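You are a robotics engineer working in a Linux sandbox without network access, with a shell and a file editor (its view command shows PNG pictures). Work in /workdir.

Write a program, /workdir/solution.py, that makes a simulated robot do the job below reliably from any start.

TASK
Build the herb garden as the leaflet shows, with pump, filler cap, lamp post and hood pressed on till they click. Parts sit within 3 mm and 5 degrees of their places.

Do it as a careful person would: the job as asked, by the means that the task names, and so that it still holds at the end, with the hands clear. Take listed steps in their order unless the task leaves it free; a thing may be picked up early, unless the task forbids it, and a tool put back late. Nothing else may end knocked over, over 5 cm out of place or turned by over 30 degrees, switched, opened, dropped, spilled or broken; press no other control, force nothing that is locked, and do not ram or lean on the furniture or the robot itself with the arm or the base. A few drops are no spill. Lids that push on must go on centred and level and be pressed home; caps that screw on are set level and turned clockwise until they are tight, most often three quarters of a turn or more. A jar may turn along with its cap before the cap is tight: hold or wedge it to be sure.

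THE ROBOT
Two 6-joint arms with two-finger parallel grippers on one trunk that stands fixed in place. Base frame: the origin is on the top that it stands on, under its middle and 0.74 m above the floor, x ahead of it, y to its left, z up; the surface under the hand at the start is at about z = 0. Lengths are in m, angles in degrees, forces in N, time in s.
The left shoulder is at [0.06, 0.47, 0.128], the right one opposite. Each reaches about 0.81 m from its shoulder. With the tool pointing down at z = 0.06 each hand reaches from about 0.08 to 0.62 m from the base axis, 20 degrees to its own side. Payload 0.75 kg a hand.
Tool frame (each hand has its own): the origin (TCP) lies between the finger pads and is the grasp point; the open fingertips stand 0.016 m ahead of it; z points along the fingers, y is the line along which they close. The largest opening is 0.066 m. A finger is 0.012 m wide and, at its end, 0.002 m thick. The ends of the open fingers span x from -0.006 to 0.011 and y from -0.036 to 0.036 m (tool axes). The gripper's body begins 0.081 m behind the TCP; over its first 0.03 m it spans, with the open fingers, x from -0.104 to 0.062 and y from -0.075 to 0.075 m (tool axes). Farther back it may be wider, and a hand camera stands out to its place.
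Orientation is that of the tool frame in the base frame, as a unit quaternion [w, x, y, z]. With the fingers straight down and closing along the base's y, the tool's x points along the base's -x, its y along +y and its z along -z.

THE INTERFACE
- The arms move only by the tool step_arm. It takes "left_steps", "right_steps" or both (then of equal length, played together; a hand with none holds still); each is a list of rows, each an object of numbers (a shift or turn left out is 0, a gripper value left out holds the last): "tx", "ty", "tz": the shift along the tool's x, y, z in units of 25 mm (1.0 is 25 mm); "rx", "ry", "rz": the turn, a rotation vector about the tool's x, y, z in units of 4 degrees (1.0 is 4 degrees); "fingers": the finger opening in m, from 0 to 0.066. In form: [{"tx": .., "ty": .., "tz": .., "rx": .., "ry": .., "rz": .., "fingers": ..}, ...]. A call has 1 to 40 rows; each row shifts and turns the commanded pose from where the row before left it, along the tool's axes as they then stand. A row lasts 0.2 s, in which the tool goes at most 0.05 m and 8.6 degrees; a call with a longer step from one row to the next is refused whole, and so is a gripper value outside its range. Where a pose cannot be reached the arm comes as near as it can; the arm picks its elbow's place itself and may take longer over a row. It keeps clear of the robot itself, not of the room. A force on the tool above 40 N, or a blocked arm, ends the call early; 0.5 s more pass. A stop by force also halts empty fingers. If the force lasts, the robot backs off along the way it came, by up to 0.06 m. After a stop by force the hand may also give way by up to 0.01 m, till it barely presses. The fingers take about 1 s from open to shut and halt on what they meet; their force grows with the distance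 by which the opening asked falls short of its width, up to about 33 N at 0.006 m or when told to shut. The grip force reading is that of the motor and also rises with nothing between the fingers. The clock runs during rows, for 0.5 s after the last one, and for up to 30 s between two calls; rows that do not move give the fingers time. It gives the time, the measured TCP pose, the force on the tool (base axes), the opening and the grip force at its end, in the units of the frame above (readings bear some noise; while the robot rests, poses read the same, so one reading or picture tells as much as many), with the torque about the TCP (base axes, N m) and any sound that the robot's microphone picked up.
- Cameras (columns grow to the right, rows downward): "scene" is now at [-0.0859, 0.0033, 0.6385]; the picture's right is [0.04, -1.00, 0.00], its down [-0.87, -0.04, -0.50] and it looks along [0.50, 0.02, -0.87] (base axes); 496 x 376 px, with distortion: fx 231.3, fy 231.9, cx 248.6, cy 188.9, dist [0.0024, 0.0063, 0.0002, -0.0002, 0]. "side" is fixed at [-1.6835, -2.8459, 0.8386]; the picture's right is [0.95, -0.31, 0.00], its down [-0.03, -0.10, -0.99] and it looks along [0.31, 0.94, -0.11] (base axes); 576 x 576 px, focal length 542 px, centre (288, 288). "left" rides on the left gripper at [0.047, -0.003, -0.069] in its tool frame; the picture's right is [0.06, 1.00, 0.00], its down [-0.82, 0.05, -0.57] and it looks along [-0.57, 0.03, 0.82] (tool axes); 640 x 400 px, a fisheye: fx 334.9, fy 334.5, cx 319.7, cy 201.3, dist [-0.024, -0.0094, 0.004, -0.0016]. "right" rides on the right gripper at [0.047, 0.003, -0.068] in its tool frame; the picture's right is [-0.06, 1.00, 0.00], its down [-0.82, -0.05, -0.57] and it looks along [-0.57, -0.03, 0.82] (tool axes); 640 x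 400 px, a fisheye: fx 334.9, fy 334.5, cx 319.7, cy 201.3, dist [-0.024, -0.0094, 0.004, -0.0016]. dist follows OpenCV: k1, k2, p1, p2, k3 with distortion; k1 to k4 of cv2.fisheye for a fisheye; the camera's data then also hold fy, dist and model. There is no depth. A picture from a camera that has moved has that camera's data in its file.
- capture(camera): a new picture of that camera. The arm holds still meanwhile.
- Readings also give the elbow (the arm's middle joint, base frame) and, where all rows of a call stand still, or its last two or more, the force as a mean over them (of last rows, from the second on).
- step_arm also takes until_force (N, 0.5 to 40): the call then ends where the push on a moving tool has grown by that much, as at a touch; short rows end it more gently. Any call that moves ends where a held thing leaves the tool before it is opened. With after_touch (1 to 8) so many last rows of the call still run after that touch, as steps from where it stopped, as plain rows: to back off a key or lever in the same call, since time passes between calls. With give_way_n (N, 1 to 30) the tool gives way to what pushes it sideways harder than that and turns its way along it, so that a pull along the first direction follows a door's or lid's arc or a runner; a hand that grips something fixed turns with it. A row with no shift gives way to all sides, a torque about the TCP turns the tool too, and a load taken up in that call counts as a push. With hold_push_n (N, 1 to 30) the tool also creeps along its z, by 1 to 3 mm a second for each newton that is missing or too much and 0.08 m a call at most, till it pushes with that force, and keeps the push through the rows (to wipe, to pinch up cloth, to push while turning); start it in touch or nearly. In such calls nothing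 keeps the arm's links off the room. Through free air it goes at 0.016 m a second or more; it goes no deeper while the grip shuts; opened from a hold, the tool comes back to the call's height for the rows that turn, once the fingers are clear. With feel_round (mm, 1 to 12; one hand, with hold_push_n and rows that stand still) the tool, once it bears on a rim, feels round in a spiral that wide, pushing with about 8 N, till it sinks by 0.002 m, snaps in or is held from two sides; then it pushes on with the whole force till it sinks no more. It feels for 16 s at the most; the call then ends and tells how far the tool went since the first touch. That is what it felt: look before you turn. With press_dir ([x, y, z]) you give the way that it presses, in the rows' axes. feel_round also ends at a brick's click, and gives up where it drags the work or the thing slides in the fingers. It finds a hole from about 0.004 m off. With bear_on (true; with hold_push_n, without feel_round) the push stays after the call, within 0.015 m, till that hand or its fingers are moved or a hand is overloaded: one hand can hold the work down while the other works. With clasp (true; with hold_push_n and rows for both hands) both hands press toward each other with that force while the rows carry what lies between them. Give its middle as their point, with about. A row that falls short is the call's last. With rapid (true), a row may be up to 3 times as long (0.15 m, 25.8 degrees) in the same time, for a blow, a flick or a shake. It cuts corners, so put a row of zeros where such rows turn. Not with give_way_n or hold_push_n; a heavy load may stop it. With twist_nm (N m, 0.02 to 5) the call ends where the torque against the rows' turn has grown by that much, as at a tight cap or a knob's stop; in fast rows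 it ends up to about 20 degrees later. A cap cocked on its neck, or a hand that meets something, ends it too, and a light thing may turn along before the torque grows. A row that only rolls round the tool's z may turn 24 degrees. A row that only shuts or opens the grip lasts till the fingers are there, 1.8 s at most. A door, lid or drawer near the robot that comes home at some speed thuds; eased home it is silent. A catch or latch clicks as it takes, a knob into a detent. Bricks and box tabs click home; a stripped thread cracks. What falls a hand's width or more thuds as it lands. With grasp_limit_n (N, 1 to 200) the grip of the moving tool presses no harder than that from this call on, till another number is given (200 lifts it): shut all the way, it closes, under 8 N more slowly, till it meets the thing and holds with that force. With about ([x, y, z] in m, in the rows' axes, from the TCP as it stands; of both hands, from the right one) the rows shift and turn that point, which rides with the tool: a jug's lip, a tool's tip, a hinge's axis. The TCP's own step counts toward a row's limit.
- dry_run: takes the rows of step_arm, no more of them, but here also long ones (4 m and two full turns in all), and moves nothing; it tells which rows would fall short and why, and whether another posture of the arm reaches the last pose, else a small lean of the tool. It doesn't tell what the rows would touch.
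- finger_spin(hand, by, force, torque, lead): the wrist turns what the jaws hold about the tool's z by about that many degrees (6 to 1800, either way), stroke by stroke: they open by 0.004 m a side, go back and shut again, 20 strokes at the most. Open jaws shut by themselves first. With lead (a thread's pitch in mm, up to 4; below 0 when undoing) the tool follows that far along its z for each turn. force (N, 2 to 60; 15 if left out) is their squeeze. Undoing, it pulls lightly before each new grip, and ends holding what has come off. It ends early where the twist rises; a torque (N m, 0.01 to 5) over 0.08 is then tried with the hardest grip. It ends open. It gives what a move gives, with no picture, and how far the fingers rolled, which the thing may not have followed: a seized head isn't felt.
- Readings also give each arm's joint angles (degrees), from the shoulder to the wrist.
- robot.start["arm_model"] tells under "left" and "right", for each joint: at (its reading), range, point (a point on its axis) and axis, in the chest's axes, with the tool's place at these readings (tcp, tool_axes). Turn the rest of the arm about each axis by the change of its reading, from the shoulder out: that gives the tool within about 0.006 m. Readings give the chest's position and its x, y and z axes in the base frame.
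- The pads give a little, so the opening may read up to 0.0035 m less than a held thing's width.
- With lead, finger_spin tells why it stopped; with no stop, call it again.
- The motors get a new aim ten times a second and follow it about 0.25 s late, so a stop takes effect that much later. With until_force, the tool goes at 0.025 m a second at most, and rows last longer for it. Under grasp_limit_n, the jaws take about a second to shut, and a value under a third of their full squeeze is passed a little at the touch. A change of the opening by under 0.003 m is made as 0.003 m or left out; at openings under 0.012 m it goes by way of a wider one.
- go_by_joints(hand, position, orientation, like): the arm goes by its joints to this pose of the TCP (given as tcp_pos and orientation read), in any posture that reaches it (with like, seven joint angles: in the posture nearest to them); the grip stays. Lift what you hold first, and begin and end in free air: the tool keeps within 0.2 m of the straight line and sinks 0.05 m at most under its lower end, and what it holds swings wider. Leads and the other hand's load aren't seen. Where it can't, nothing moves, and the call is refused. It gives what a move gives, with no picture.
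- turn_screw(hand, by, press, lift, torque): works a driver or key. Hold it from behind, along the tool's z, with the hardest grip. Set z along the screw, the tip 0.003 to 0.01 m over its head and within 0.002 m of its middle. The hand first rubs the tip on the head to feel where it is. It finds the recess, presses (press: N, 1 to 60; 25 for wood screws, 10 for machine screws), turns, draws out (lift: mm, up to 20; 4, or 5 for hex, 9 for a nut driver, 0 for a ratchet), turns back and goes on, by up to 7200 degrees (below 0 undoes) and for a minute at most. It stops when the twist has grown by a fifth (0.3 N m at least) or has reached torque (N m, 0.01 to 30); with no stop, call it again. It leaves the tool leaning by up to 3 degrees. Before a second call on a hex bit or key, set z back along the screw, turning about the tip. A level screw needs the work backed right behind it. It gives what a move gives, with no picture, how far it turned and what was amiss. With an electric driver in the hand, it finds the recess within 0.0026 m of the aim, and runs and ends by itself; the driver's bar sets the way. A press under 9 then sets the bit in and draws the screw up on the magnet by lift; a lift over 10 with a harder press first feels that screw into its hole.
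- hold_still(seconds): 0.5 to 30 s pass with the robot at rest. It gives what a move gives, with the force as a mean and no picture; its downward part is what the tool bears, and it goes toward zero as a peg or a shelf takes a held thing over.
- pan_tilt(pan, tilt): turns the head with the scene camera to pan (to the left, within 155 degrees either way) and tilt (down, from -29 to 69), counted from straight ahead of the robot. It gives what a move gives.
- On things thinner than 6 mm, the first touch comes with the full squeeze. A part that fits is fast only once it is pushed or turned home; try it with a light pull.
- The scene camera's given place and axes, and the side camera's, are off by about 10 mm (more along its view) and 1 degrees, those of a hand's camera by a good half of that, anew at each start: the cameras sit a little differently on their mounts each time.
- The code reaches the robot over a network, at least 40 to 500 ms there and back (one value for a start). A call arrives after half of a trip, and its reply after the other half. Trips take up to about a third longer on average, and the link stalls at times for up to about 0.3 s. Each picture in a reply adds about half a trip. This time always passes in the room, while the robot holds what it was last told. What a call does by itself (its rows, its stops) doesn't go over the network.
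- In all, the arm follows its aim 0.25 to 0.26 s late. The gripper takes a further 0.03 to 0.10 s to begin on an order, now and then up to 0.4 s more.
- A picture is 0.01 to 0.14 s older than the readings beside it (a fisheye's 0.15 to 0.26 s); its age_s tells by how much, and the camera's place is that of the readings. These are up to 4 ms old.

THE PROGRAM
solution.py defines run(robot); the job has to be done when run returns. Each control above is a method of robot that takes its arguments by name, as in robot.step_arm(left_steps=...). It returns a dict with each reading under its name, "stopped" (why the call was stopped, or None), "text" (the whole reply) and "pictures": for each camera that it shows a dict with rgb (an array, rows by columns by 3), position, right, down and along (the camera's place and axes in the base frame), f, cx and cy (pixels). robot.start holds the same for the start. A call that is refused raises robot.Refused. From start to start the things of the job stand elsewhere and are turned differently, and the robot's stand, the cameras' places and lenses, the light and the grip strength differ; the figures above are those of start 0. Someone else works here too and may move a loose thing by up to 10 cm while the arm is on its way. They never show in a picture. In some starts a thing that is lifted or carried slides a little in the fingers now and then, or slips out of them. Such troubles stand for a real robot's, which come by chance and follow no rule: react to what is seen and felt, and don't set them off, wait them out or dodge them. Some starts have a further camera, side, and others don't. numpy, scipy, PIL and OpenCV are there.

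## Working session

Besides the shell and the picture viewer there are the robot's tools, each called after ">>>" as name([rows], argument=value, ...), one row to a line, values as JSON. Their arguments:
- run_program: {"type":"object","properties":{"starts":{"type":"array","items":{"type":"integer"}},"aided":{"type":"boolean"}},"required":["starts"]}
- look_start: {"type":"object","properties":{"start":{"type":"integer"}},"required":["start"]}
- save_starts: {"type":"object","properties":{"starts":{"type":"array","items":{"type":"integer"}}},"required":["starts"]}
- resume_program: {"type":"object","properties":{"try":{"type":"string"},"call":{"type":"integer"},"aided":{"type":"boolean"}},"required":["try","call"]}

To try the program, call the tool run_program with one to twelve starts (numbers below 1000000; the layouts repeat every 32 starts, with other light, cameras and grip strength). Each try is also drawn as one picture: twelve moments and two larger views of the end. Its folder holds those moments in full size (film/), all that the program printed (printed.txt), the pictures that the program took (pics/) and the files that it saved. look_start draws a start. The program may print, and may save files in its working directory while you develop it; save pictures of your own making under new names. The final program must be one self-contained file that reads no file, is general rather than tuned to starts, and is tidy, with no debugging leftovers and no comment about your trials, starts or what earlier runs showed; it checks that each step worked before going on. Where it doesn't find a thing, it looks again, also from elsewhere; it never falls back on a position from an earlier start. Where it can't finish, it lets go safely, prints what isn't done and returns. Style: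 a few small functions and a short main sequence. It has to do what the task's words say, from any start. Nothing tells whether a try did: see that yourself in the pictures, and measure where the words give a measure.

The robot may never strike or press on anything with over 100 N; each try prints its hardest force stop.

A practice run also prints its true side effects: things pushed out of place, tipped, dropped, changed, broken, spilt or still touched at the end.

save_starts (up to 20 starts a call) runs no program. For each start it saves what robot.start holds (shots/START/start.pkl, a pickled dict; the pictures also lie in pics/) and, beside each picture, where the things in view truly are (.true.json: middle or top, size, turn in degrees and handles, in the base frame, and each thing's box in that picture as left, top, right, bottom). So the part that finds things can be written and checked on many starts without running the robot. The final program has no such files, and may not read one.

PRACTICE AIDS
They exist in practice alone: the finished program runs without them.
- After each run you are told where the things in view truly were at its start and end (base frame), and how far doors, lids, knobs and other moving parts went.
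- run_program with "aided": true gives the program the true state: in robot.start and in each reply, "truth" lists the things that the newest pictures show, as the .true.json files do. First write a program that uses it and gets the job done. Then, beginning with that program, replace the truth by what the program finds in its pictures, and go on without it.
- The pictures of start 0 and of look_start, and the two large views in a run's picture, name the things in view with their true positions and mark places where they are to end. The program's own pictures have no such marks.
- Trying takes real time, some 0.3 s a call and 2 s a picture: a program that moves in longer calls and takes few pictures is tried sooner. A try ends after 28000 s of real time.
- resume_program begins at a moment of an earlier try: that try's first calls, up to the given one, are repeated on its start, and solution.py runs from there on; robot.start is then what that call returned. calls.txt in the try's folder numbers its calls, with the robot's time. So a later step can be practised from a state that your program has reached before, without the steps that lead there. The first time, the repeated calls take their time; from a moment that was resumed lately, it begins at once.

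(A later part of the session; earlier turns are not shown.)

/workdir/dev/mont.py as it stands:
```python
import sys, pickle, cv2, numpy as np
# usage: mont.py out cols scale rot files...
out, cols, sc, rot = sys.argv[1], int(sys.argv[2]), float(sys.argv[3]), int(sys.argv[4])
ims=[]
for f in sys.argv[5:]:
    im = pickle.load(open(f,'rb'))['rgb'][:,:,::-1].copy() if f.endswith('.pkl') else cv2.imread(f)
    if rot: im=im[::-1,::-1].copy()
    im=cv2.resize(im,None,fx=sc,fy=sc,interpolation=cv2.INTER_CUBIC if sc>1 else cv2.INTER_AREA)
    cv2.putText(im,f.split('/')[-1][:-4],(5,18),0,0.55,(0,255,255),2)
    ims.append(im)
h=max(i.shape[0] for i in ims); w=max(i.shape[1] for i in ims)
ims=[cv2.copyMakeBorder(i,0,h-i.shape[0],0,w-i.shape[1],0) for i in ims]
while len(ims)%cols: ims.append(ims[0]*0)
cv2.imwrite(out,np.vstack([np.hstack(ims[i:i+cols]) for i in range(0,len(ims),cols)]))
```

>>> run_program(starts=[0,4,16], aided=true)

```text
start 0: the program ran to its end; ended at 246 s after 192 calls; force stops 0; side effects: none; picture: runs/004_start0/film.png
truly, at the start (base frame, m): level float middle [0.411, 0.299, 0.06], turned -90.0 degrees; pot deck middle [0.44, -0.001, 0.033], turned -90.0 degrees; net pot middle [0.236, 0.219, 0.042], turned -90.0 degrees; seed plug middle [0.242, 0.466, 0.013], turned 163.0 degrees; seedling dome middle [0.223, -0.211, 0.036], turned -90.0 degrees; net pot middle [0.094, 0.288, 0.026], turned 91.0 degrees; seed plug middle [0.192, 0.462, 0.013], turned 164.0 degrees; seedling dome middle [0.305, -0.211, 0.036], turned -90.0 degrees; net pot middle [0.295, 0.412, 0.042], turned -103.0 degrees; seed plug middle [0.379, 0.405, 0.045], turned 23.0 degrees; seedling dome middle [0.387, -0.211, 0.036], turned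 -90.0 degrees; net pot middle [0.281, 0.334, 0.042], turned 30.0 degrees; seed plug middle [0.548, 0.385, 0.013], turned -91.0 degrees; seedling dome middle [0.469, -0.211, 0.036], turned -90.0 degrees; water pump middle [0.478, 0.315, 0.031], turned -88.0 degrees; filler cap middle [0.405, 0.243, 0.023], turned 123.0 degrees
truly, at the end (base frame, m): level float middle [0.411, 0.299, 0.06], turned -90.0 degrees; pot deck middle [0.44, -0.001, 0.033], turned -90.0 degrees; net pot middle [0.236, 0.219, 0.042], turned -90.0 degrees; seed plug middle [0.242, 0.466, 0.013], turned 163.0 degrees; seedling dome middle [0.223, -0.211, 0.036], turned -90.0 degrees; net pot middle [0.094, 0.288, 0.026], turned 91.0 degrees; seed plug middle [0.192, 0.462, 0.013], turned 164.0 degrees; seedling dome middle [0.305, -0.211, 0.036], turned -90.0 degrees; net pot middle [0.295, 0.412, 0.042], turned -103.0 degrees; seed plug middle [0.379, 0.405, 0.045], turned 23.0 degrees; seedling dome middle [0.387, -0.211, 0.036], turned -90.0 degrees; net pot middle [0.281, 0.334, 0.042], turned 30.0 degrees; seed plug middle [0.548, 0.385, 0.013], turned -91.0 degrees; seedling dome middle [0.469, -0.211, 0.036], turned -90.0 degrees; water pump middle [0.478, 0.315, 0.031], turned -88.0 degrees; filler cap middle [0.405, 0.243, 0.023], turned 123.0 degrees
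31 0.05 0.17] err mm [-1.9  0.6 -0.9] rot [ 0.2 -0.2  0.2] F [-3.6  5.4 -1.5] w 0.0661 None [] rt 1.0
left t191.6 cmd [0.28 0.05 0.17] err mm [  1.4  -2.1 -12.6] rot [1.7 0.6 0.1] F [ 2.4 -4.9  0.5] w 0.0661 None [] rt 1.6
dither 0.005 [  1.3  -1.3 -13.7] [1.5 0.6 0.1]
left t194.9 cmd [0.28 0.08 0.17] err mm [  2.   -2.9 -12.1] rot [1.5 0.6 0.1] F [ 1.2 -4.3  1.1] w 0.0661 None [] rt 1.1
left t195.8 cmd [0.28 0.05 0.17] err mm [ 2.6  3.5 -2.6] rot [ 0.2 -0.2  0.2] F [-2.6  5.3 -1.1] w 0.0661 None [] rt 1.1
dither 0.005 [ 1.2  0.4 -0.4] [ 0.1 -0.2  0.1]
left t199.4 cmd [0.28 0.05 0.22] err mm [ 0.6  2.3 -2.8] rot [ 0.2 -0.2  0.2] F [-2.6  5.9 -2.1] w 0.0661 None [] rt 1.6
left t200.5 cmd [0.28 0.05 0.17] err mm [ 1.5 -0.6 -1.3] rot [ 0.3 -0.1  0.1] F [ 2.  -2.7  1. ] w 0.0661 None [] rt 1.5
dither 0.005 [ 0.7  0.  -3.8] [ 0.5 -0.   0.1]
left t203.9 cmd [0.28 0.05 0.15] err mm [ 1.3 -1.4  1.7] rot [ 0.  -0.3  0.1] F [ 0.8 -1.   1.4] w 0.0661 None [] rt 2.0
left t204.8 cmd [0.28 0.05 0.17] err mm [ 0.9  0.1 -6.5] rot [ 0.5 -0.   0.1] F [-2.3  2.6 -1.8] w 0.0661 None [] rt 1.2
dither 0.005 [ 2.  -0.7 -2.9] [ 0.3 -0.1  0.1]
left t208.2 cmd [0.31 0.05 0.17] err mm [-0.   1.7 -1.1] rot [ 0.2 -0.2  0.2] F [-3.8  5.4 -1.9] w 0.0661 None [] rt 1.2
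left t209.1 cmd [0.28 0.05 0.17] err mm [  4.8  -2.6 -15.3] rot [1.7 0.6 0.1] F [ 2.9 -5.9  0.2] w 0.0661 None [] rt 1.2
dither 0.012 [  2.9  -1.2 -16.9] [1.8 0.7 0.1]
left t212.5 cmd [0.28 0.08 0.17] err mm [  3.2  -4.3 -12.1] rot [1.5 0.6 0.1] F [ 2.3 -3.4  1.7] w 0.0661 None [] rt 1.1
left t213.4 cmd [0.28 0.05 0.17] err mm [ 1.2  1.7 -0.8] rot [ 0.2 -0.2  0.1] F [-2.1  4.4 -1.9] w 0.0661 None [] rt 1.0
dither 0.012 [ 1.9 -0.8 -0.1] [ 0.1 -0.2  0.1]
left t217.0 cmd [0.28 0.05 0.22] err mm [ 1.4  1.3 -2.3] rot [ 0.2 -0.2  0.1] F [-2.8  4.3 -1.6] w 0.0661 None [] rt 2.3
left t218.1 cmd [0.28 0.05 0.17] err mm [ 2.6 -1.6 -2.1] rot [ 0.3 -0.1 -0. ] F [ 1.2 -3.1  1.1] w 0.0661 None [] rt 1.5
dither 0.012 [ 1.2  0.2 -6.7] [1.  0.2 0.1]
left t221.5 cmd [0.28 0.05 0.15] err mm [ 2.1 -1.6 -0.5] rot [ 0.3 -0.1  0.1] F [ 0.  -2.5  0.9] w 0.0661 None [] rt 1.1
left t222.4 cmd [0.28 0.05 0.17] err mm [ 1.6  0.  -7.8] rot [0.8 0.2 0.1] F [-0.7  2.9 -0.8] w 0.0661 None [] rt 1.0
dither 0.012 [ 1.2 -0.3 -5.8] [0.8 0.1 0.1]
hold [ 1.3 -0.4 -5.7]
hold [ 1.4 -0.5 -5.6]
hold [ 1.4 -0.6 -5.5]
hold [ 1.5 -0.7 -5.5]
0.05 0.0502 0.0502 0.0
0.04 0.0399 0.0399 0.0
0.03 0.03 0.03 0.0
0.02 0.0201 0.0201 0.1
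0.01 0.0099 0.0099 0.0
0.0 0.0 0.0 25.5

start 4: the program ran to its end; ended at 270 s after 192 calls; force stops 0; side effects: none; picture: runs/004_start4/film.png
truly, at the start (base frame, m): level float middle [0.411, 0.299, 0.06], turned -90.0 degrees; pot deck middle [0.44, -0.001, 0.033], turned -90.0 degrees; net pot middle [0.197, 0.199, 0.042], turned 111.0 degrees; seed plug middle [0.22, 0.409, 0.045], turned 48.0 degrees; seedling dome middle [0.223, -0.211, 0.036], turned -90.0 degrees; net pot middle [0.236, 0.299, 0.042], turned -90.0 degrees; seed plug middle [0.393, 0.244, 0.045], turned -70.0 degrees; seedling dome middle [0.305, -0.211, 0.036], turned -90.0 degrees; net pot middle [0.321, 0.219, 0.042], turned -90.0 degrees; seed plug middle [0.379, 0.418, 0.045], turned 8.0 degrees; seedling dome middle [0.387, -0.211, 0.036], turned -90.0 degrees; net pot middle [0.321, 0.299, 0.042], turned -90.0 degrees; seed plug middle [0.496, 0.415, 0.045], turned -163.0 degrees; seedling dome middle [0.469, -0.211, 0.036], turned -90.0 degrees; water pump middle [0.445, 0.248, 0.031], turned -60.0 degrees; filler cap middle [0.461, 0.325, 0.023], turned -61.0 degrees
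truly, at the end (base frame, m): level float middle [0.411, 0.299, 0.06], turned -90.0 degrees; pot deck middle [0.44, -0.001, 0.033], turned -90.0 degrees; net pot middle [0.197, 0.199, 0.042], turned 111.0 degrees; seed plug middle [0.22, 0.409, 0.045], turned 48.0 degrees; seedling dome middle [0.223, -0.211, 0.036], turned -90.0 degrees; net pot middle [0.236, 0.299, 0.042], turned -90.0 degrees; seed plug middle [0.393, 0.244, 0.045], turned -70.0 degrees; seedling dome middle [0.305, -0.211, 0.036], turned -90.0 degrees; net pot middle [0.321, 0.219, 0.042], turned -90.0 degrees; seed plug middle [0.379, 0.418, 0.045], turned 8.0 degrees; seedling dome middle [0.387, -0.211, 0.036], turned -90.0 degrees; net pot middle [0.321, 0.299, 0.042], turned -90.0 degrees; seed plug middle [0.496, 0.415, 0.045], turned -163.0 degrees; seedling dome middle [0.469, -0.211, 0.036], turned -90.0 degrees; water pump middle [0.445, 0.248, 0.031], turned -60.0 degrees; filler cap middle [0.461, 0.325, 0.023], turned -61.0 degrees
0.05 0.17] err mm [-2.1  0.8  3. ] rot [-0.1 -0.3  0.1] F [-2.2  4.9 -1.1] w 0.0659 None [] rt 2.2
left t210.6 cmd [0.28 0.05 0.17] err mm [  2.7  -1.7 -12. ] rot [ 1.7  0.7 -0. ] F [ 1.9 -4.3  1.1] w 0.0659 None [] rt 1.3
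dither 0.005 [  0.8  -1.3 -13.4] [1.6 0.6 0.1]
left t214.2 cmd [0.28 0.08 0.17] err mm [  1.4  -3.8 -10.4] rot [1.5 0.6 0.1] F [ 2.2 -3.9  0.7] w 0.0659 None [] rt 1.1
left t215.2 cmd [0.28 0.05 0.17] err mm [0.9 4.  2.3] rot [-0.1 -0.3  0. ] F [-2.   3.8 -1.4] w 0.0659 None [] rt 1.1
dither 0.005 [0.4 0.9 2.3] [ 0.  -0.2  0. ]
left t219.0 cmd [0.28 0.05 0.22] err mm [0.6 0.7 1.2] rot [-0.1 -0.3  0.1] F [-2.8  4.5 -1.6] w 0.0659 None [] rt 1.5
left t220.2 cmd [0.28 0.05 0.17] err mm [ 1.1 -0.5  2.3] rot [ 0.2 -0.2  0.1] F [ 0.  -0.8  0.5] w 0.0659 None [] rt 1.4
dither 0.005 [ 0.9 -0.4 -0.9] [ 0.3 -0.1  0.1]
left t223.7 cmd [0.28 0.05 0.15] err mm [ 1.5 -1.3  5.7] rot [-0.2 -0.3  0.1] F [ 0.3 -0.6  2.1] w 0.0659 None [] rt 1.1
left t224.7 cmd [0.28 0.05 0.17] err mm [ 0.3  0.6 -5. ] rot [ 0.5 -0.   0.1] F [-1.3  2.5 -2.5] w 0.0659 None [] rt 1.1
dither 0.005 [ 1.3  0.1 -1.8] [ 0.3 -0.1 -0. ]
left t228.3 cmd [0.31 0.05 0.17] err mm [-1.7  0.7  1.1] rot [-0.1 -0.2  0.1] F [-2.7  4.4 -1.1] w 0.0659 None [] rt 1.1
left t229.3 cmd [0.28 0.05 0.17] err mm [  3.5   0.3 -14.6] rot [ 1.7  0.7 -0. ] F [ 3.1 -5.3  1.2] w 0.0659 None [] rt 1.1
dither 0.012 [  1.9  -0.6 -12.8] [1.5 0.5 0.1]
left t232.9 cmd [0.28 0.08 0.17] err mm [  2.7  -4.  -10.3] rot [1.5 0.6 0.1] F [ 2.4 -4.2  1.1] w 0.0659 None [] rt 1.8
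left t233.9 cmd [0.28 0.05 0.17] err mm [2.1 1.4 2.2] rot [-0.1 -0.3  0. ] F [-1.6  4.2 -1.3] w 0.0659 None [] rt 1.1
dither 0.012 [ 2.2 -0.4  1.5] [-0.2 -0.3  0. ]
left t237.7 cmd [0.28 0.05 0.22] err mm [ 1.2  0.5 -0.7] rot [-0.1 -0.3  0. ] F [-2.5  4.  -2.3] w 0.0659 None [] rt 1.2
left t238.8 cmd [0.28 0.05 0.17] err mm [ 1.6 -1.2  2.8] rot [ 0.  -0.3  0. ] F [ 0.4 -1.4  1.5] w 0.0659 None [] rt 1.2
dither 0.012 [ 0.8 -0.1 -1.9] [ 0.3 -0.1 -0. ]
left t242.4 cmd [0.28 0.05 0.15] err mm [ 1.9 -1.   5.5] rot [-0.2 -0.3  0. ] F [ 0.6 -1.   1.1] w 0.0659 None [] rt 1.0
left t243.4 cmd [0.28 0.05 0.17] err mm [ 0.7  0.5 -4.2] rot [ 0.5 -0.  -0. ] F [-1.3  2.7 -2.3] w 0.0659 None [] rt 1.0
dither 0.012 [ 2.2 -0.4 -0.5] [ 0.2 -0.2  0. ]
hold [ 2.2 -0.5 -0.6]
hold [ 2.1 -0.5 -0.7]
hold [ 2.1 -0.5 -0.8]
hold [ 2.1 -0.6 -0.9]
0.05 0.0499 0.0499 0.0
0.04 0.04 0.04 0.0
0.03 0.0301 0.0301 0.1
0.02 0.0198 0.0198 0.0
0.01 0.0099 0.0099 0.1
0.0 0.0 0.0 26.6

start 16: the program ran to its end; ended at 295 s after 192 calls; force stops 0; side effects: none; picture: runs/004_start16/film.png
truly, at the start (base frame, m): level float middle [0.411, 0.299, 0.06], turned -90.0 degrees; pot deck middle [0.44, -0.001, 0.033], turned -90.0 degrees; net pot middle [0.211, 0.211, 0.042], turned 124.0 degrees; seed plug middle [0.339, 0.349, 0.045], turned -26.0 degrees; seedling dome middle [0.223, -0.211, 0.036], turned -90.0 degrees; net pot middle [0.196, 0.29, 0.042], turned 119.0 degrees; seed plug middle [0.286, 0.356, 0.045], turned 8.0 degrees; seedling dome middle [0.305, -0.211, 0.036], turned -90.0 degrees; net pot middle [0.309, 0.203, 0.042], turned 132.0 degrees; seed plug middle [0.358, 0.291, 0.045], turned 151.0 degrees; seedling dome middle [0.387, -0.211, 0.036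], turned -90.0 degrees; net pot middle [0.31, 0.418, 0.042], turned -21.0 degrees; seed plug middle [0.237, 0.384, 0.045], turned -138.0 degrees; seedling dome middle [0.469, -0.211, 0.036], turned -90.0 degrees; water pump middle [0.472, 0.317, 0.031], turned -14.0 degrees; filler cap middle [0.391, 0.22, 0.023], turned -172.0 degrees
truly, at the end (base frame, m): level float middle [0.411, 0.299, 0.06], turned -90.0 degrees; pot deck middle [0.44, -0.001, 0.033], turned -90.0 degrees; net pot middle [0.211, 0.211, 0.042], turned 124.0 degrees; seed plug middle [0.339, 0.349, 0.045], turned -26.0 degrees; seedling dome middle [0.223, -0.211, 0.036], turned -90.0 degrees; net pot middle [0.196, 0.29, 0.042], turned 119.0 degrees; seed plug middle [0.286, 0.356, 0.045], turned 8.0 degrees; seedling dome middle [0.305, -0.211, 0.036], turned -90.0 degrees; net pot middle [0.309, 0.203, 0.042], turned 132.0 degrees; seed plug middle [0.358, 0.291, 0.045], turned 151.0 degrees; seedling dome middle [0.387, -0.211, 0.036], turned -90.0 degrees; net pot middle [0.31, 0.418, 0.042], turned -21.0 degrees; seed plug middle [0.237, 0.384, 0.045], turned -138.0 degrees; seedling dome middle [0.469, -0.211, 0.036], turned -90.0 degrees; water pump middle [0.472, 0.317, 0.031], turned -14.0 degrees; filler cap middle [0.391, 0.22, 0.023], turned -172.0 degrees
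.17] err mm [-3.2  0.9  1.8] rot [ 0.2 -0.3  0. ] F [-3.6  5.1 -1.3] w 0.0659 None [] rt 1.2
left t230.2 cmd [0.28 0.05 0.17] err mm [  3.2  -1.8 -13.1] rot [ 1.8  0.6 -0. ] F [ 2.7 -5.1  0.8] w 0.0659 None [] rt 1.3
dither 0.005 [  1.8  -1.2 -12.9] [ 1.7  0.5 -0. ]
left t233.9 cmd [0.28 0.08 0.17] err mm [  0.2  -2.2 -12.9] rot [1.6 0.5 0.1] F [ 2.3 -5.   0.8] w 0.0659 None [] rt 1.2
left t235.0 cmd [0.28 0.05 0.17] err mm [ 0.9  4.8 -0.1] rot [ 0.2 -0.3  0. ] F [-1.5  5.  -1.9] w 0.0659 None [] rt 1.1
dither 0.005 [0.3 1.2 1.3] [ 0.2 -0.3  0. ]
left t239.0 cmd [0.28 0.05 0.22] err mm [0.2 1.2 0.4] rot [ 0.1 -0.3  0. ] F [-2.3  5.7 -2.1] w 0.0659 None [] rt 2.0
left t240.3 cmd [0.28 0.05 0.17] err mm [ 1.6 -1.4  0.1] rot [ 0.5 -0.1 -0. ] F [ 1.  -3.6  1.6] w 0.0659 None [] rt 1.7
dither 0.005 [ 2.  -1.  -1.9] [ 0.5 -0.1 -0. ]
left t244.1 cmd [0.28 0.05 0.15] err mm [ 2.2 -1.   1.9] rot [ 0.2 -0.2  0. ] F [ 0.8 -1.6  1. ] w 0.0659 None [] rt 1.1
left t245.2 cmd [0.28 0.05 0.17] err mm [ 0.6  1.5 -8. ] rot [ 1.   0.2 -0. ] F [-2.   2.8 -1.2] w 0.0659 None [] rt 1.0
dither 0.005 [ 1.1  0.1 -4.7] [ 0.8  0.1 -0. ]
left t249.1 cmd [0.31 0.05 0.17] err mm [-1.2  0.3  0.6] rot [ 0.2 -0.3  0.1] F [-1.7  3.5 -2.7] w 0.0659 None [] rt 1.1
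left t250.2 cmd [0.28 0.05 0.17] err mm [  4.5  -0.8 -14.8] rot [ 1.8  0.6 -0. ] F [ 2.6 -5.6  2. ] w 0.0659 None [] rt 1.0
dither 0.012 [  1.6  -1.6 -14.1] [ 1.7  0.5 -0. ]
left t253.9 cmd [0.28 0.08 0.17] err mm [  1.7  -3.3 -11.9] rot [1.6 0.5 0.1] F [ 2.6 -4.1  1.2] w 0.0659 None [] rt 1.7
left t255.1 cmd [0.28 0.05 0.17] err mm [0.7 4.4 1.3] rot [ 0.2 -0.3  0. ] F [-2.9  4.5 -1.1] w 0.0659 None [] rt 1.3
dither 0.012 [ 1.2 -0.6  2.6] [-0.1 -0.5  0. ]
left t259.1 cmd [0.28 0.05 0.22] err mm [0.5 0.5 0.3] rot [ 0.1 -0.3  0.1] F [-2.2  4.7 -2.6] w 0.0659 None [] rt 1.4
left t260.4 cmd [0.28 0.05 0.17] err mm [ 1.7 -1.3 -0.8] rot [ 0.6 -0.1  0. ] F [ 1.8 -3.2  2.2] w 0.0659 None [] rt 1.4
dither 0.012 [ 1.2 -1.5 -3.5] [ 0.6 -0.  -0. ]
left t264.2 cmd [0.28 0.05 0.15] err mm [ 1.6 -2.2  2. ] rot [ 0.2 -0.2  0. ] F [-0.1 -2.2  0.8] w 0.0659 None [] rt 1.2
left t265.3 cmd [0.28 0.05 0.17] err mm [ 0.5  0.3 -7.5] rot [ 1.   0.1 -0. ] F [-1.6  3.4 -2.1] w 0.0659 None [] rt 1.2
dither 0.012 [ 1.2 -1.6 -3.2] [ 0.6 -0.1  0. ]
hold [ 1.1 -1.7 -3.2]
hold [ 1.  -1.8 -3.3]
hold [ 1.  -1.7 -3.4]
hold [ 1.1 -1.6 -3.5]
0.05 0.0499 0.0499 0.0
0.04 0.04 0.04 0.1
0.03 0.0301 0.0301 0.1
0.02 0.0198 0.0198 0.1
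0.01 0.0099 0.0099 0.2
0.0 0.0 0.0 26.3
```

```bash
cd /workdir; ls runs
```

```text
003_start0
004_start0
004_start16
004_start4
```

```bash
cd /workdir; for r in runs/004*; do ls -l --time-style=full-iso $r/scene.pkl $r/r00.pkl $r/r01.pkl $r/l19.pkl $r/fl50.pkl $r/fl40.pkl $r/fr00.pkl $r/film.png | awk '{printf "%s %s; ", substr($7,1,10), $9}' | sed 's/runs.004_//g'; echo; done; cut -c1-100 runs/004_start0/printed.txt | sed -n '1,93p' | sed 's/err mm//; s/left//; s/right/R/; s/None//;s/cmd//' | tr -s ' '
```

```text
00:00:00.0 start0/film.png; 12:39:57.9 start0/fl40.pkl; 12:39:53.0 start0/fl50.pkl; 12:40:17.6 start0/fr00.pkl; 12:37:38.1 start0/l19.pkl; 12:34:47.4 start0/r00.pkl; 12:34:50.3 start0/r01.pkl; 12:34:43.0 start0/scene.pkl; 
00:00:00.0 start16/film.png; 12:40:44.2 start16/fl40.pkl; 12:40:38.5 start16/fl50.pkl; 12:41:08.2 start16/fr00.pkl; 12:38:07.5 start16/l19.pkl; 12:34:51.6 start16/r00.pkl; 12:34:55.5 start16/r01.pkl; 12:34:46.8 start16/scene.pkl; 
00:00:00.0 start4/film.png; 12:40:27.1 start4/fl40.pkl; 12:40:21.6 start4/fl50.pkl; 12:40:48.6 start4/fr00.pkl; 12:38:00.8 start4/l19.pkl; 12:34:51.4 start4/r00.pkl; 12:34:54.9 start4/r01.pkl; 12:34:46.7 start4/scene.pkl; 
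R [ 0.25 -0.45 0.28] err [2. 1.2 0.2] [-0.1 0.5 0.1] 
 [0.25 0.45 0.28] err [ 4.7 -1.8 -0.4] [-0.2 0. 0.1] 
R [ 0.28 -0.25 0.2 ] err [ 1.3 -0.7 2.2] [-0.1 -0.6 -0.6] 
R [ 0.28 -0.15 0.2 ] err [-0.4 -3.6 -4.4] [-0.4 -0.4 -0.1] 
R [ 0.28 -0.05 0.17] err [ 2.3 -2.5 -3.8] [-1. -0.2 0. ] 
R [ 0.28 -0. 0.14] err [ 2.5 -1.2 0.1] [-0.5 -0.5 0. ] 
R [ 0.28 -0. 0.14] err [ 1. -1.8 -3.4] [-1. -0.1 0.1] 
R [ 0.22 -0. 0.18] err [ 5. 0.3 -18.4] [-2.1 0.2 -0. ] 
R [ 0.16 -0.02 0.2 ] err [ 2.7 -1. -18.5] [-2.7 -0.2 0.1] 
R [ 0.2 -0.1 0.26] err [ -0.7 3.7 -16. ] [-2.4 0.3 -0.2] 
R [ 0.33 -0.02 0.15] err [0. 0.2 2.3] [-0.2 -0.4 -0. ] 
R [ 0.36 -0. 0.15] err [ -0.2 1.3 -19.5] [-2.4 1. -0.1] 
R [ 0.42 -0.05 0.14] err [-2.7 -1. -3.4] [-0.8 0. 0.2] 
R [ 0.43 -0.02 0.11] err [ 1. -3.6 -1. ] [-0.6 -0. -0.5] 
R [ 0.42 -0.1 0.15] err [ -1.2 -0.2 -21.2] [-2.1 1.4 0.4] 
R [ 0.45 -0.25 0.2 ] err [ 2. 1.8 -13.5] [-1.1 1.3 0.1] 
R [ 0.45 -0.35 0.15] err [ 0.6 2.9 -11.1] [-0.8 1.4 -0. ] 
R [ 0.35 -0.35 0.25] err [ 4.2 -0.3 -7.6] [-0.6 0.7 0. ] 
R [ 0.2 -0.3 0.15] err [ 2.2 0.2 -2.8] [-0.9 0.2 -0.2] 
R [ 0.14 -0.25 0.15] err [-0.6 -3.5 -0.6] [-0.5 -0.3 0. ] 
R [ 0.3 -0.3 0.14] err [-1.8 0.4 0.2] [-0.4 -0.2 -0.2] 
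R [ 0.35 -0.38 0.15] err [ 2. 1. -4.4] [-0.4 1.2 0.3] 
R [ 0.25 -0.45 0.28] err [-0.3 1.1 -5.3] [-0.2 1.1 -0.3] 
 [0.28 0.25 0.2 ] err [ 0.5 -0.1 5.6] [-0.5 -0.6 0.3] 
 [0.28 0.15 0.2 ] err [-1. 1.3 -1. ] [ 0.1 -0.2 0.2] 
 [0.28 0.05 0.17] err [ 2.3 2. -0.2] [ 0.5 -0.2 0.2] 
 [0.28 0. 0.14] err [ 3.8 -0.1 5.2] [-0.2 -0.4 -0.1] 
 [0.28 0. 0.14] err [ 1.7 -0.8 2. ] [ 0.1 -0.4 0. ] 
 [0.22 0. 0.18] err [ 4.7 -2.7 -14.5] [ 1.5 -0.1 -0.1] 
 [0.16 0.02 0.2 ] err [ 4.1 -1.1 -15.5] [ 2.3 -0.3 -0.2] 
 [0.2 0.1 0.26] err [ -0.4 -4.1 -13.8] [2.3 0.2 0.2] 
 [0.33 0.02 0.15] err [-0.5 -2.8 4.3] [-0.2 -0.5 0. ] 
 [0.36 0. 0.15] err [ 0. -2.2 -17.2] [1.8 0.9 0.1] 
 [0.42 0.05 0.14] err [-2.2 0.1 -0.2] [ 0.3 -0.1 -0. ] 
 [0.43 0.02 0.11] err [0.8 2.2 1. ] [0.4 0.2 0.2] 
 [0.42 0.1 0.15] err [ -1.7 -0.3 -19.8] [ 1.7 1.3 -0.2] 
 [0.45 0.25 0.2 ] err [ 1.1 -3.7 -13.2] [ 0.7 1.4 -0.1] 
 [0.45 0.35 0.15] err [-0.2 -3.3 -8.9] [0.2 1.5 0.3] 
 [0.35 0.35 0.25] err [ 3.8 0.6 -4.4] [0.3 1. 0.1] 
 [0.2 0.3 0.15] err [2.7 0.7 0. ] [ 0.5 0.3 -0.1] 
 [0.14 0.25 0.15] err [0.2 5. 0.7] [ 0.5 -0.2 -0. ] 
 [0.3 0.3 0.14] err [-3.3 0.1 1.8] [-0.2 -0.2 0. ] 
 [0.35 0.38 0.15] err [ 1.7 -0.7 -3.9] [-0.1 1. -0.4] 
 [0.25 0.45 0.28] err [ 1. -0.7 -6.9] [-0.2 1.1 0.3] 
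 [0.28 0.05 0.17] err [1.6 4.1 0.3] [0.5 0.1 0.1] 
 t129.8 [0.282 0.05 0.17 ] [0.1 2.7 0.2] rot [0.3 0.1 0.1] F [-2.3 6.1 -1.3] w 0.06
 t130.7 [0.284 0.05 0.17 ] [-0.7 1.5 0.3] rot [ 0.3 -0. 0.1] F [-2.8 4.9 -2.3] 
 t131.6 [0.286 0.05 0.17 ] [-0. 0.8 0.6] rot [ 0.2 -0.1 0.2] F [-2.8 4.3 -1.5] 
 t132.5 [0.288 0.05 0.17 ] [-0.8 1.5 0.3] rot [ 0.2 -0.1 0.2] F [-1.8 4.7 -1.2] 
 t133.4 [0.29 0.05 0.17] [-1.4 1. -0.4] rot [ 0.2 -0.1 0.2] F [-3. 4.2 -1.7] w 0
 t134.3 [0.292 0.05 0.17 ] [-0.8 1.5 -0.1] rot [ 0.2 -0.1 0.2] F [-2.6 4.6 -1.2] 
 t135.2 [0.29 0.05 0.17] [1.3 1.3 0. ] rot [ 0.1 -0.1 0.2] F [-2.3 2.8 0.6] w 0.06
 t136.1 [0.288 0.05 0.17 ] [ 1.6 0.4 -0.2] rot [ 0.1 -0.1 0.2] F [ 0.2 -1. 0.6] 
 t137.0 [0.286 0.05 0.17 ] [ 2.3 -0.3 -0.2] rot [ 0.1 -0.1 0.2] F [ 0.9 -2. 1.6] 
 t137.9 [0.284 0.05 0.17 ] [ 3.1 -0.9 -0.6] rot [ 0.1 -0.1 0.2] F [ 1.6 -1.7 1.2] 
 t138.8 [0.282 0.05 0.17 ] [ 3. -1. -3.4] rot [ 0.3 -0. 0.1] F [ 1.7 -2.3 1.6] 
 t139.6 [0.28 0.05 0.17] [ 3.3 -1. -4.3] rot [0.6 0.1 0.1] F [ 1. -3.2 2. ] w 0.06
 t140.6 [0.278 0.05 0.17 ] [ 3.2 -1.3 -6.4] rot [0.7 0.2 0.1] F [ 2.4 -2.7 1.1] w 0
 t141.5 [0.276 0.05 0.17 ] [ 2.5 -1.5 -7.8] rot [1. 0.3 0.1] F [ 2.3 -3.9 1.3] w 0
 t142.4 [0.278 0.05 0.17 ] [ 0.4 -1.4 -8. ] rot [1. 0.3 0.1] F [ 0.7 -2.7 0.3] w 0
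 t143.3 [0.28 0.05 0.17] [-0.8 -1.1 -8.1] rot [1. 0.3 0.1] F [-0.4 0.5 -0.3] w 0.06
 t144.2 [0.28 0.052 0.17 ] [ 0.1 -2.4 -9.4] rot [1. 0.3 0.1] F [ 2.7 -3.7 1.3] w 0
 t145.3 [0.28 0.054 0.17 ] [ 0.3 -2.4 -12.6] rot [1.4 0.5 0.1] F [ 3.1 -4.1 1.8] 
 t146.2 [0.28 0.056 0.17 ] [ 0.7 -2.8 -14.4] rot [1.6 0.6 0.1] F [ 2.3 -6. 0.7] 
 t147.1 [0.28 0.058 0.17 ] [ 0.4 -2.1 -14.6] rot [1.6 0.6 0.1] F [ 3.1 -5.4 1.8] 
 t148.0 [0.28 0.06 0.17] [ 1.1 -2.6 -14.2] rot [1.6 0.6 0.2] F [ 2.3 -4.7 2. ] w 0
 t148.9 [0.28 0.062 0.17 ] [ 1. -2. -13.7] rot [1.6 0.7 0.2] F [ 2.2 -5.8 -0.3] 
 t149.8 [0.28 0.06 0.17] [ 1. 0.2 -13.6] rot [1.6 0.6 0.2] F [ 0.8 -2.1 0. ] w 0
 t150.7 [0.28 0.058 0.17 ] [ 1.1 2. -13.3] rot [1.5 0.6 0.2] F [-0.9 1.4 -1.9] 
 t151.8 [0.28 0.056 0.17 ] [ 1.5 2.3 -10.4] rot [1.1 0.3 0.2] F [-0.8 2.6 -2.1] 
 t152.6 [0.28 0.054 0.17 ] [ 1.7 1.9 -6.4] rot [0.7 0.2 0.2] F [-1.8 3.4 -2. ] w 0
 t153.5 [0.28 0.052 0.17 ] [ 2.3 2.6 -2.9] rot [ 0.3 -0. 0.1] F [-1.8 5.1 -1. ] 
 t154.4 [0.28 0.05 0.17] [ 1.6 2.7 -0.9] rot [ 0.1 -0.2 0.1] F [-2.7 4.7 -2.5] w 0
 t155.3 [0.28 0.048 0.17 ] [ 1.4 2. -0.9] rot [ 0.2 -0.1 0.1] F [-2.2 3.3 -2. ] 
 t156.2 [0.28 0.046 0.17 ] [ 1. 2.2 -0.6] rot [ 0.2 -0.1 0.1] F [-2.4 5.4 -1.3] 
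 t157.0 [0.28 0.048 0.17 ] [ 1.1 0. -0.5] rot [ 0.2 -0.1 0.1] F [-0.1 0.5 -0.2] 
 t157.9 [0.28 0.05 0.17] [ 1.1 -1.9 -0.7] rot [ 0.2 -0.1 0.1] F [ 1.7 -1.4 2.8] w 0
 t158.8 [0.28 0.05 0.172] [ 1.1 -1.7 -2.9] rot [ 0.3 -0.1 0.1] F [-0.1 -0.3 0.6] 
 t159.7 [0.28 0.05 0.174] [ 0.5 -0.8 -4.9] rot [ 0.5 -0. 0.1] F [-0.3 0.2 -1.1] 
 t160.6 [0.28 0.05 0.176] [ 0.1 0.7 -6.9] rot [0.8 0.2 0.1] F [-1.5 3.6 -2.2] w 0
 t161.5 [0.28 0.05 0.178] [ 0. 0.6 -7.5] rot [0.9 0.2 0.1] F [-1.7 3.7 -2. ] w 0
 t162.4 [0.28 0.05 0.18] [ 0.2 0.5 -5.7] rot [0.8 0.2 0.1] F [-2.5 3.9 -2.1] w 0.06
 t163.2 [0.28 0.05 0.182] [ 0.1 0.8 -7.4] rot [0.9 0.2 0.1] F [-1.5 3. -2.5] w 0
 t164.1 [0.28 0.05 0.18] [ 0.1 0.7 -5.2] rot [0.9 0.2 0.1] F [-0.7 2.6 -1.2] w 0.06
 t165.0 [0.28 0.05 0.178] [ 0.5 -0.3 -3. ] rot [0.6 0.1 0.1] F [ 0.6 -0.8 0.2] w 0
 t165.9 [0.28 0.05 0.176] [ 0.7 -1.1 -1.9] rot [ 0.5 -0. 0.1] F [ 1.5 -2.1 1.4] 
 t166.8 [0.28 0.05 0.174] [ 0.6 -0.9 -2.9] rot [ 0.5 -0. 0.1] F [ 0.8 -3.3 1.7] 
 t167.7 [0.28 0.05 0.172] [ 0.9 -1.2 -1.6] rot [ 0.3 -0.1 0.1] F [ 1.8 -2.6 0.9] 
 t168.6 [0.28 0.05 0.17] [ 1.3 -1.6 -0.6] rot [ 0.3 -0.1 0.1] F [ 1.6 -1.5 1.9] w 0
 t169.4 [0.28 0.05 0.168] [ 1. -1.1 -1.4] rot [ 0.3 -0.1 0.1] F [ 1.6 -2.1 1.7] 
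 t170.3 [0.28 0.05 0.166] [ 1.2 -1.6 -1. ] rot [ 0.2 -0.2 0.1] F [ 0.7 -2.8 1.9] 
 t171.2 [0.28 0.05 0.168] [ 1.2 -1.4 -3.3] rot [ 0.2 -0.1 0.1] F [ 0.5 -0.3 0. ] 
 t172.1 [0.28 0.05 0.17] [ 0.8 -0.8 -5.3] rot [ 0.5 -0. 0.1] F [-0.4 1.7 -2.2] w 0
```

```bash
cd /workdir
cd runs/004_start0; python3 ../../dev/mont.py ../../tmp/b.png 3 1 1 r01.pkl r03.pkl r04.pkl r06.pkl r08.pkl r09.pkl r10.pkl r11.pkl r13.pkl r14.pkl r18.pkl r19.pkl
```

```text
(no output)
```

View /workdir/tmp/b.png

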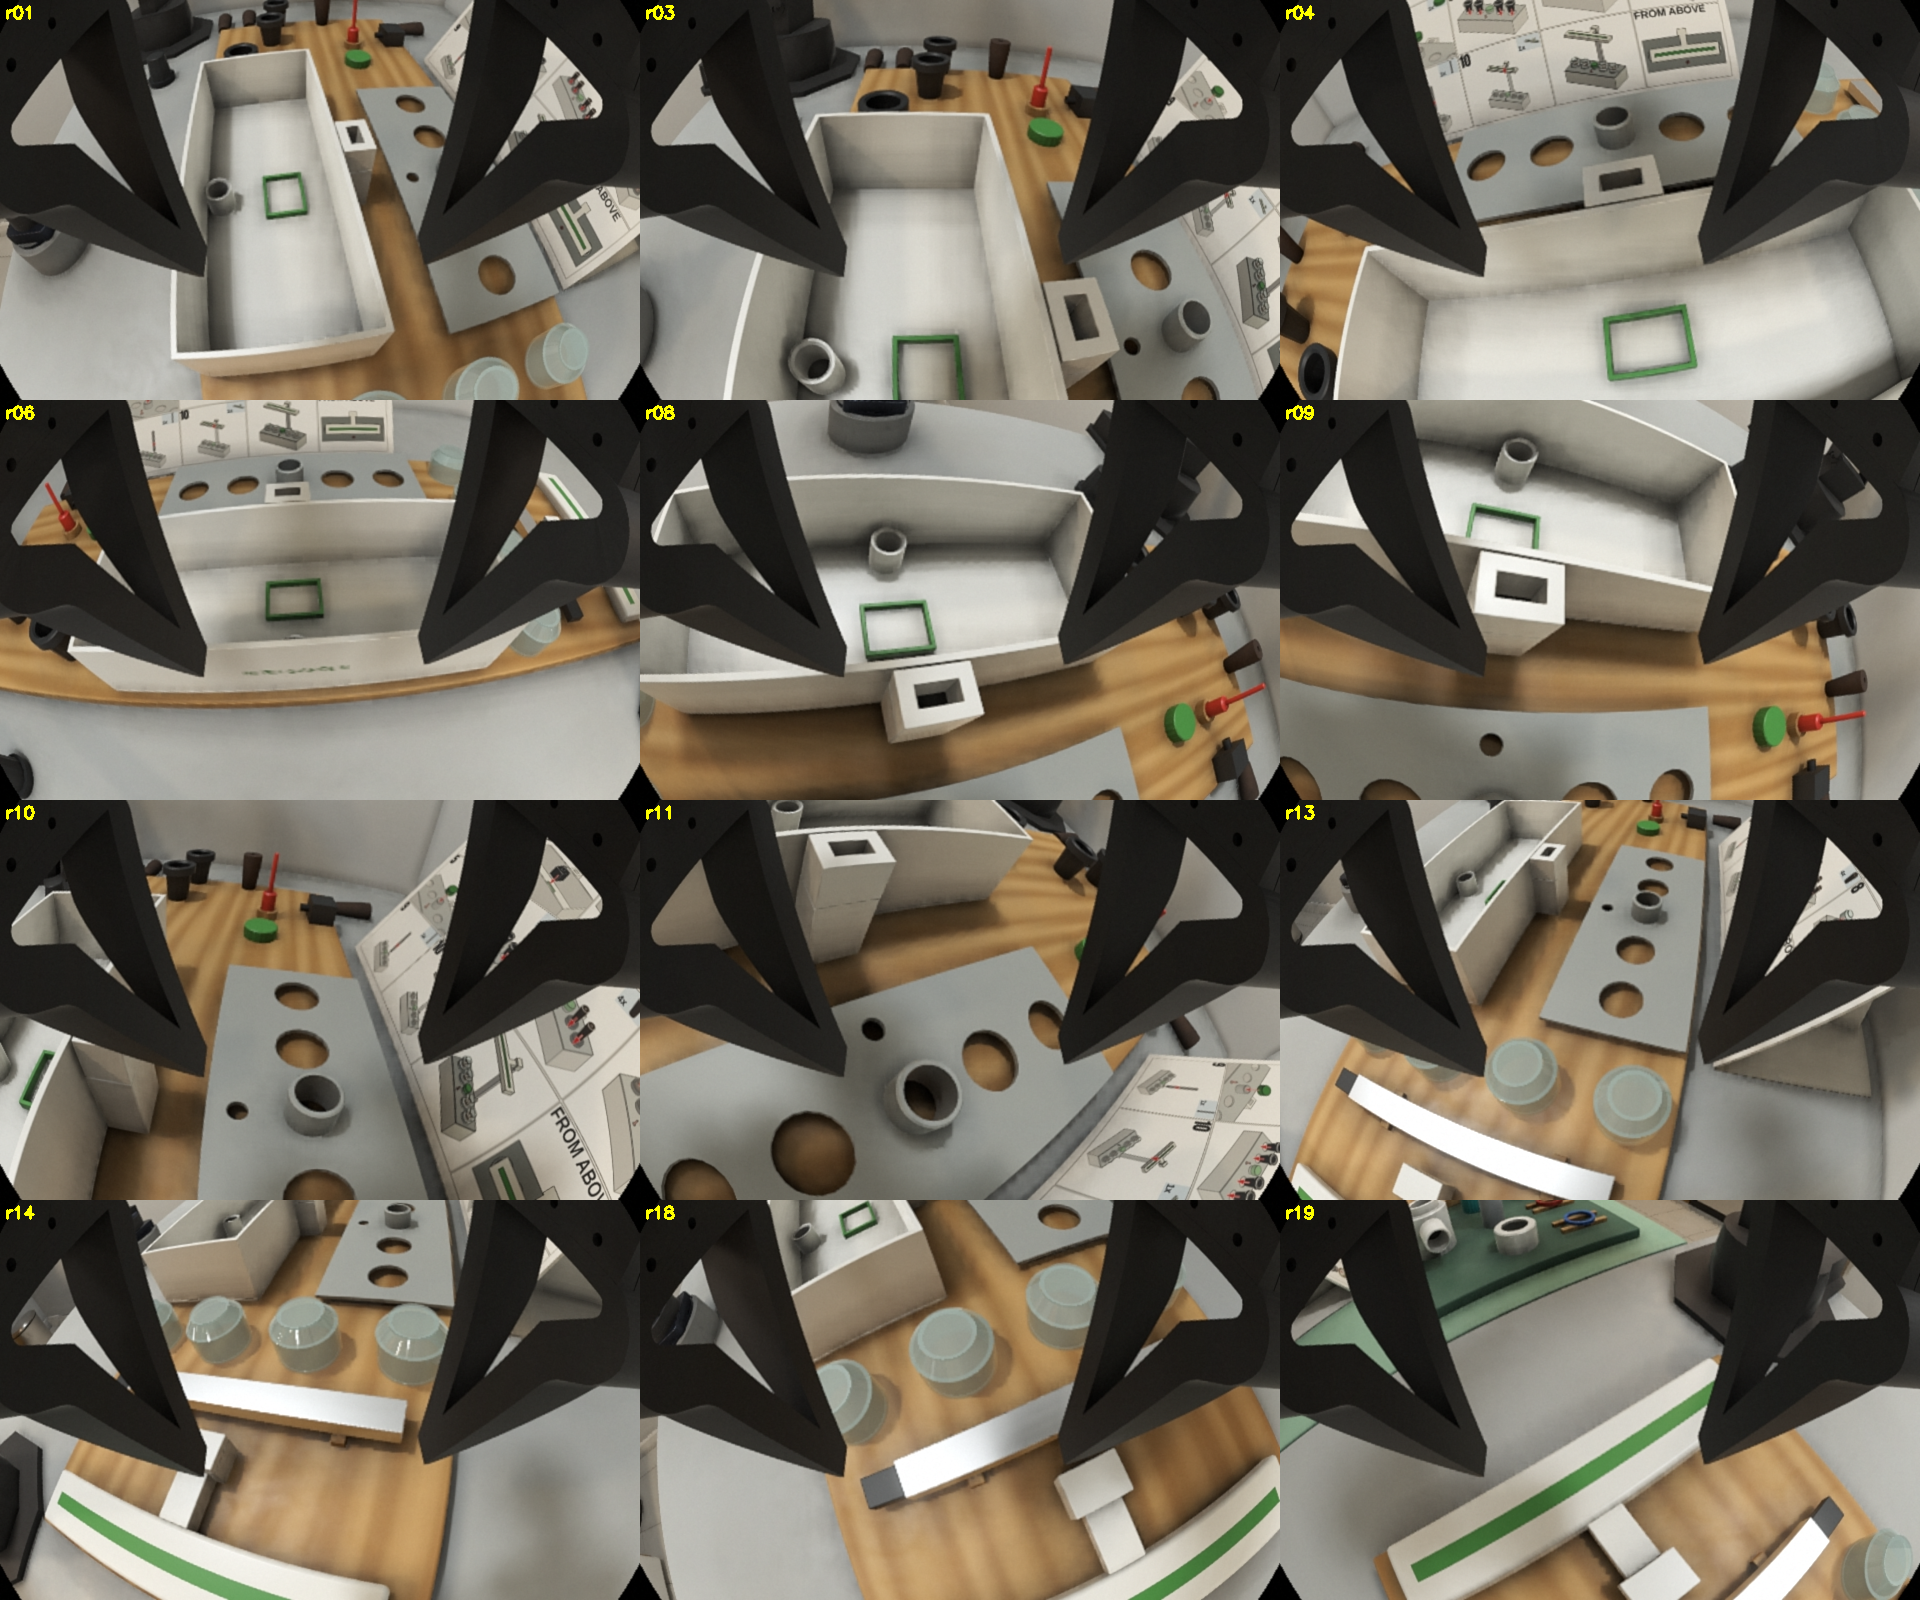

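```bash
cd /workdir; python3 - <<'EOF'
import pickle,cv2,numpy as np
ims=[]
for r,n in (('0','r02'),('0','fr40'),('0','fr20'),('0','fr00'),('16','l02'),('16','fl20')):
    im=pickle.load(open(f'runs/004_start{r}/{n}.pkl','rb'))['rgb'][:,:,::-1]
    im=(255*(im/255.)**0.5).astype(np.uint8)
    im=cv2.resize(im,None,fx=1.5,fy=1.5,interpolation=cv2.INTER_CUBIC); ims.append(im)
cv2.imwrite('tmp/a.png',np.vstack([np.hstack(ims[i:i+2]) for i in (0,2,4)]))
EOF
```

```text
(no output)
```

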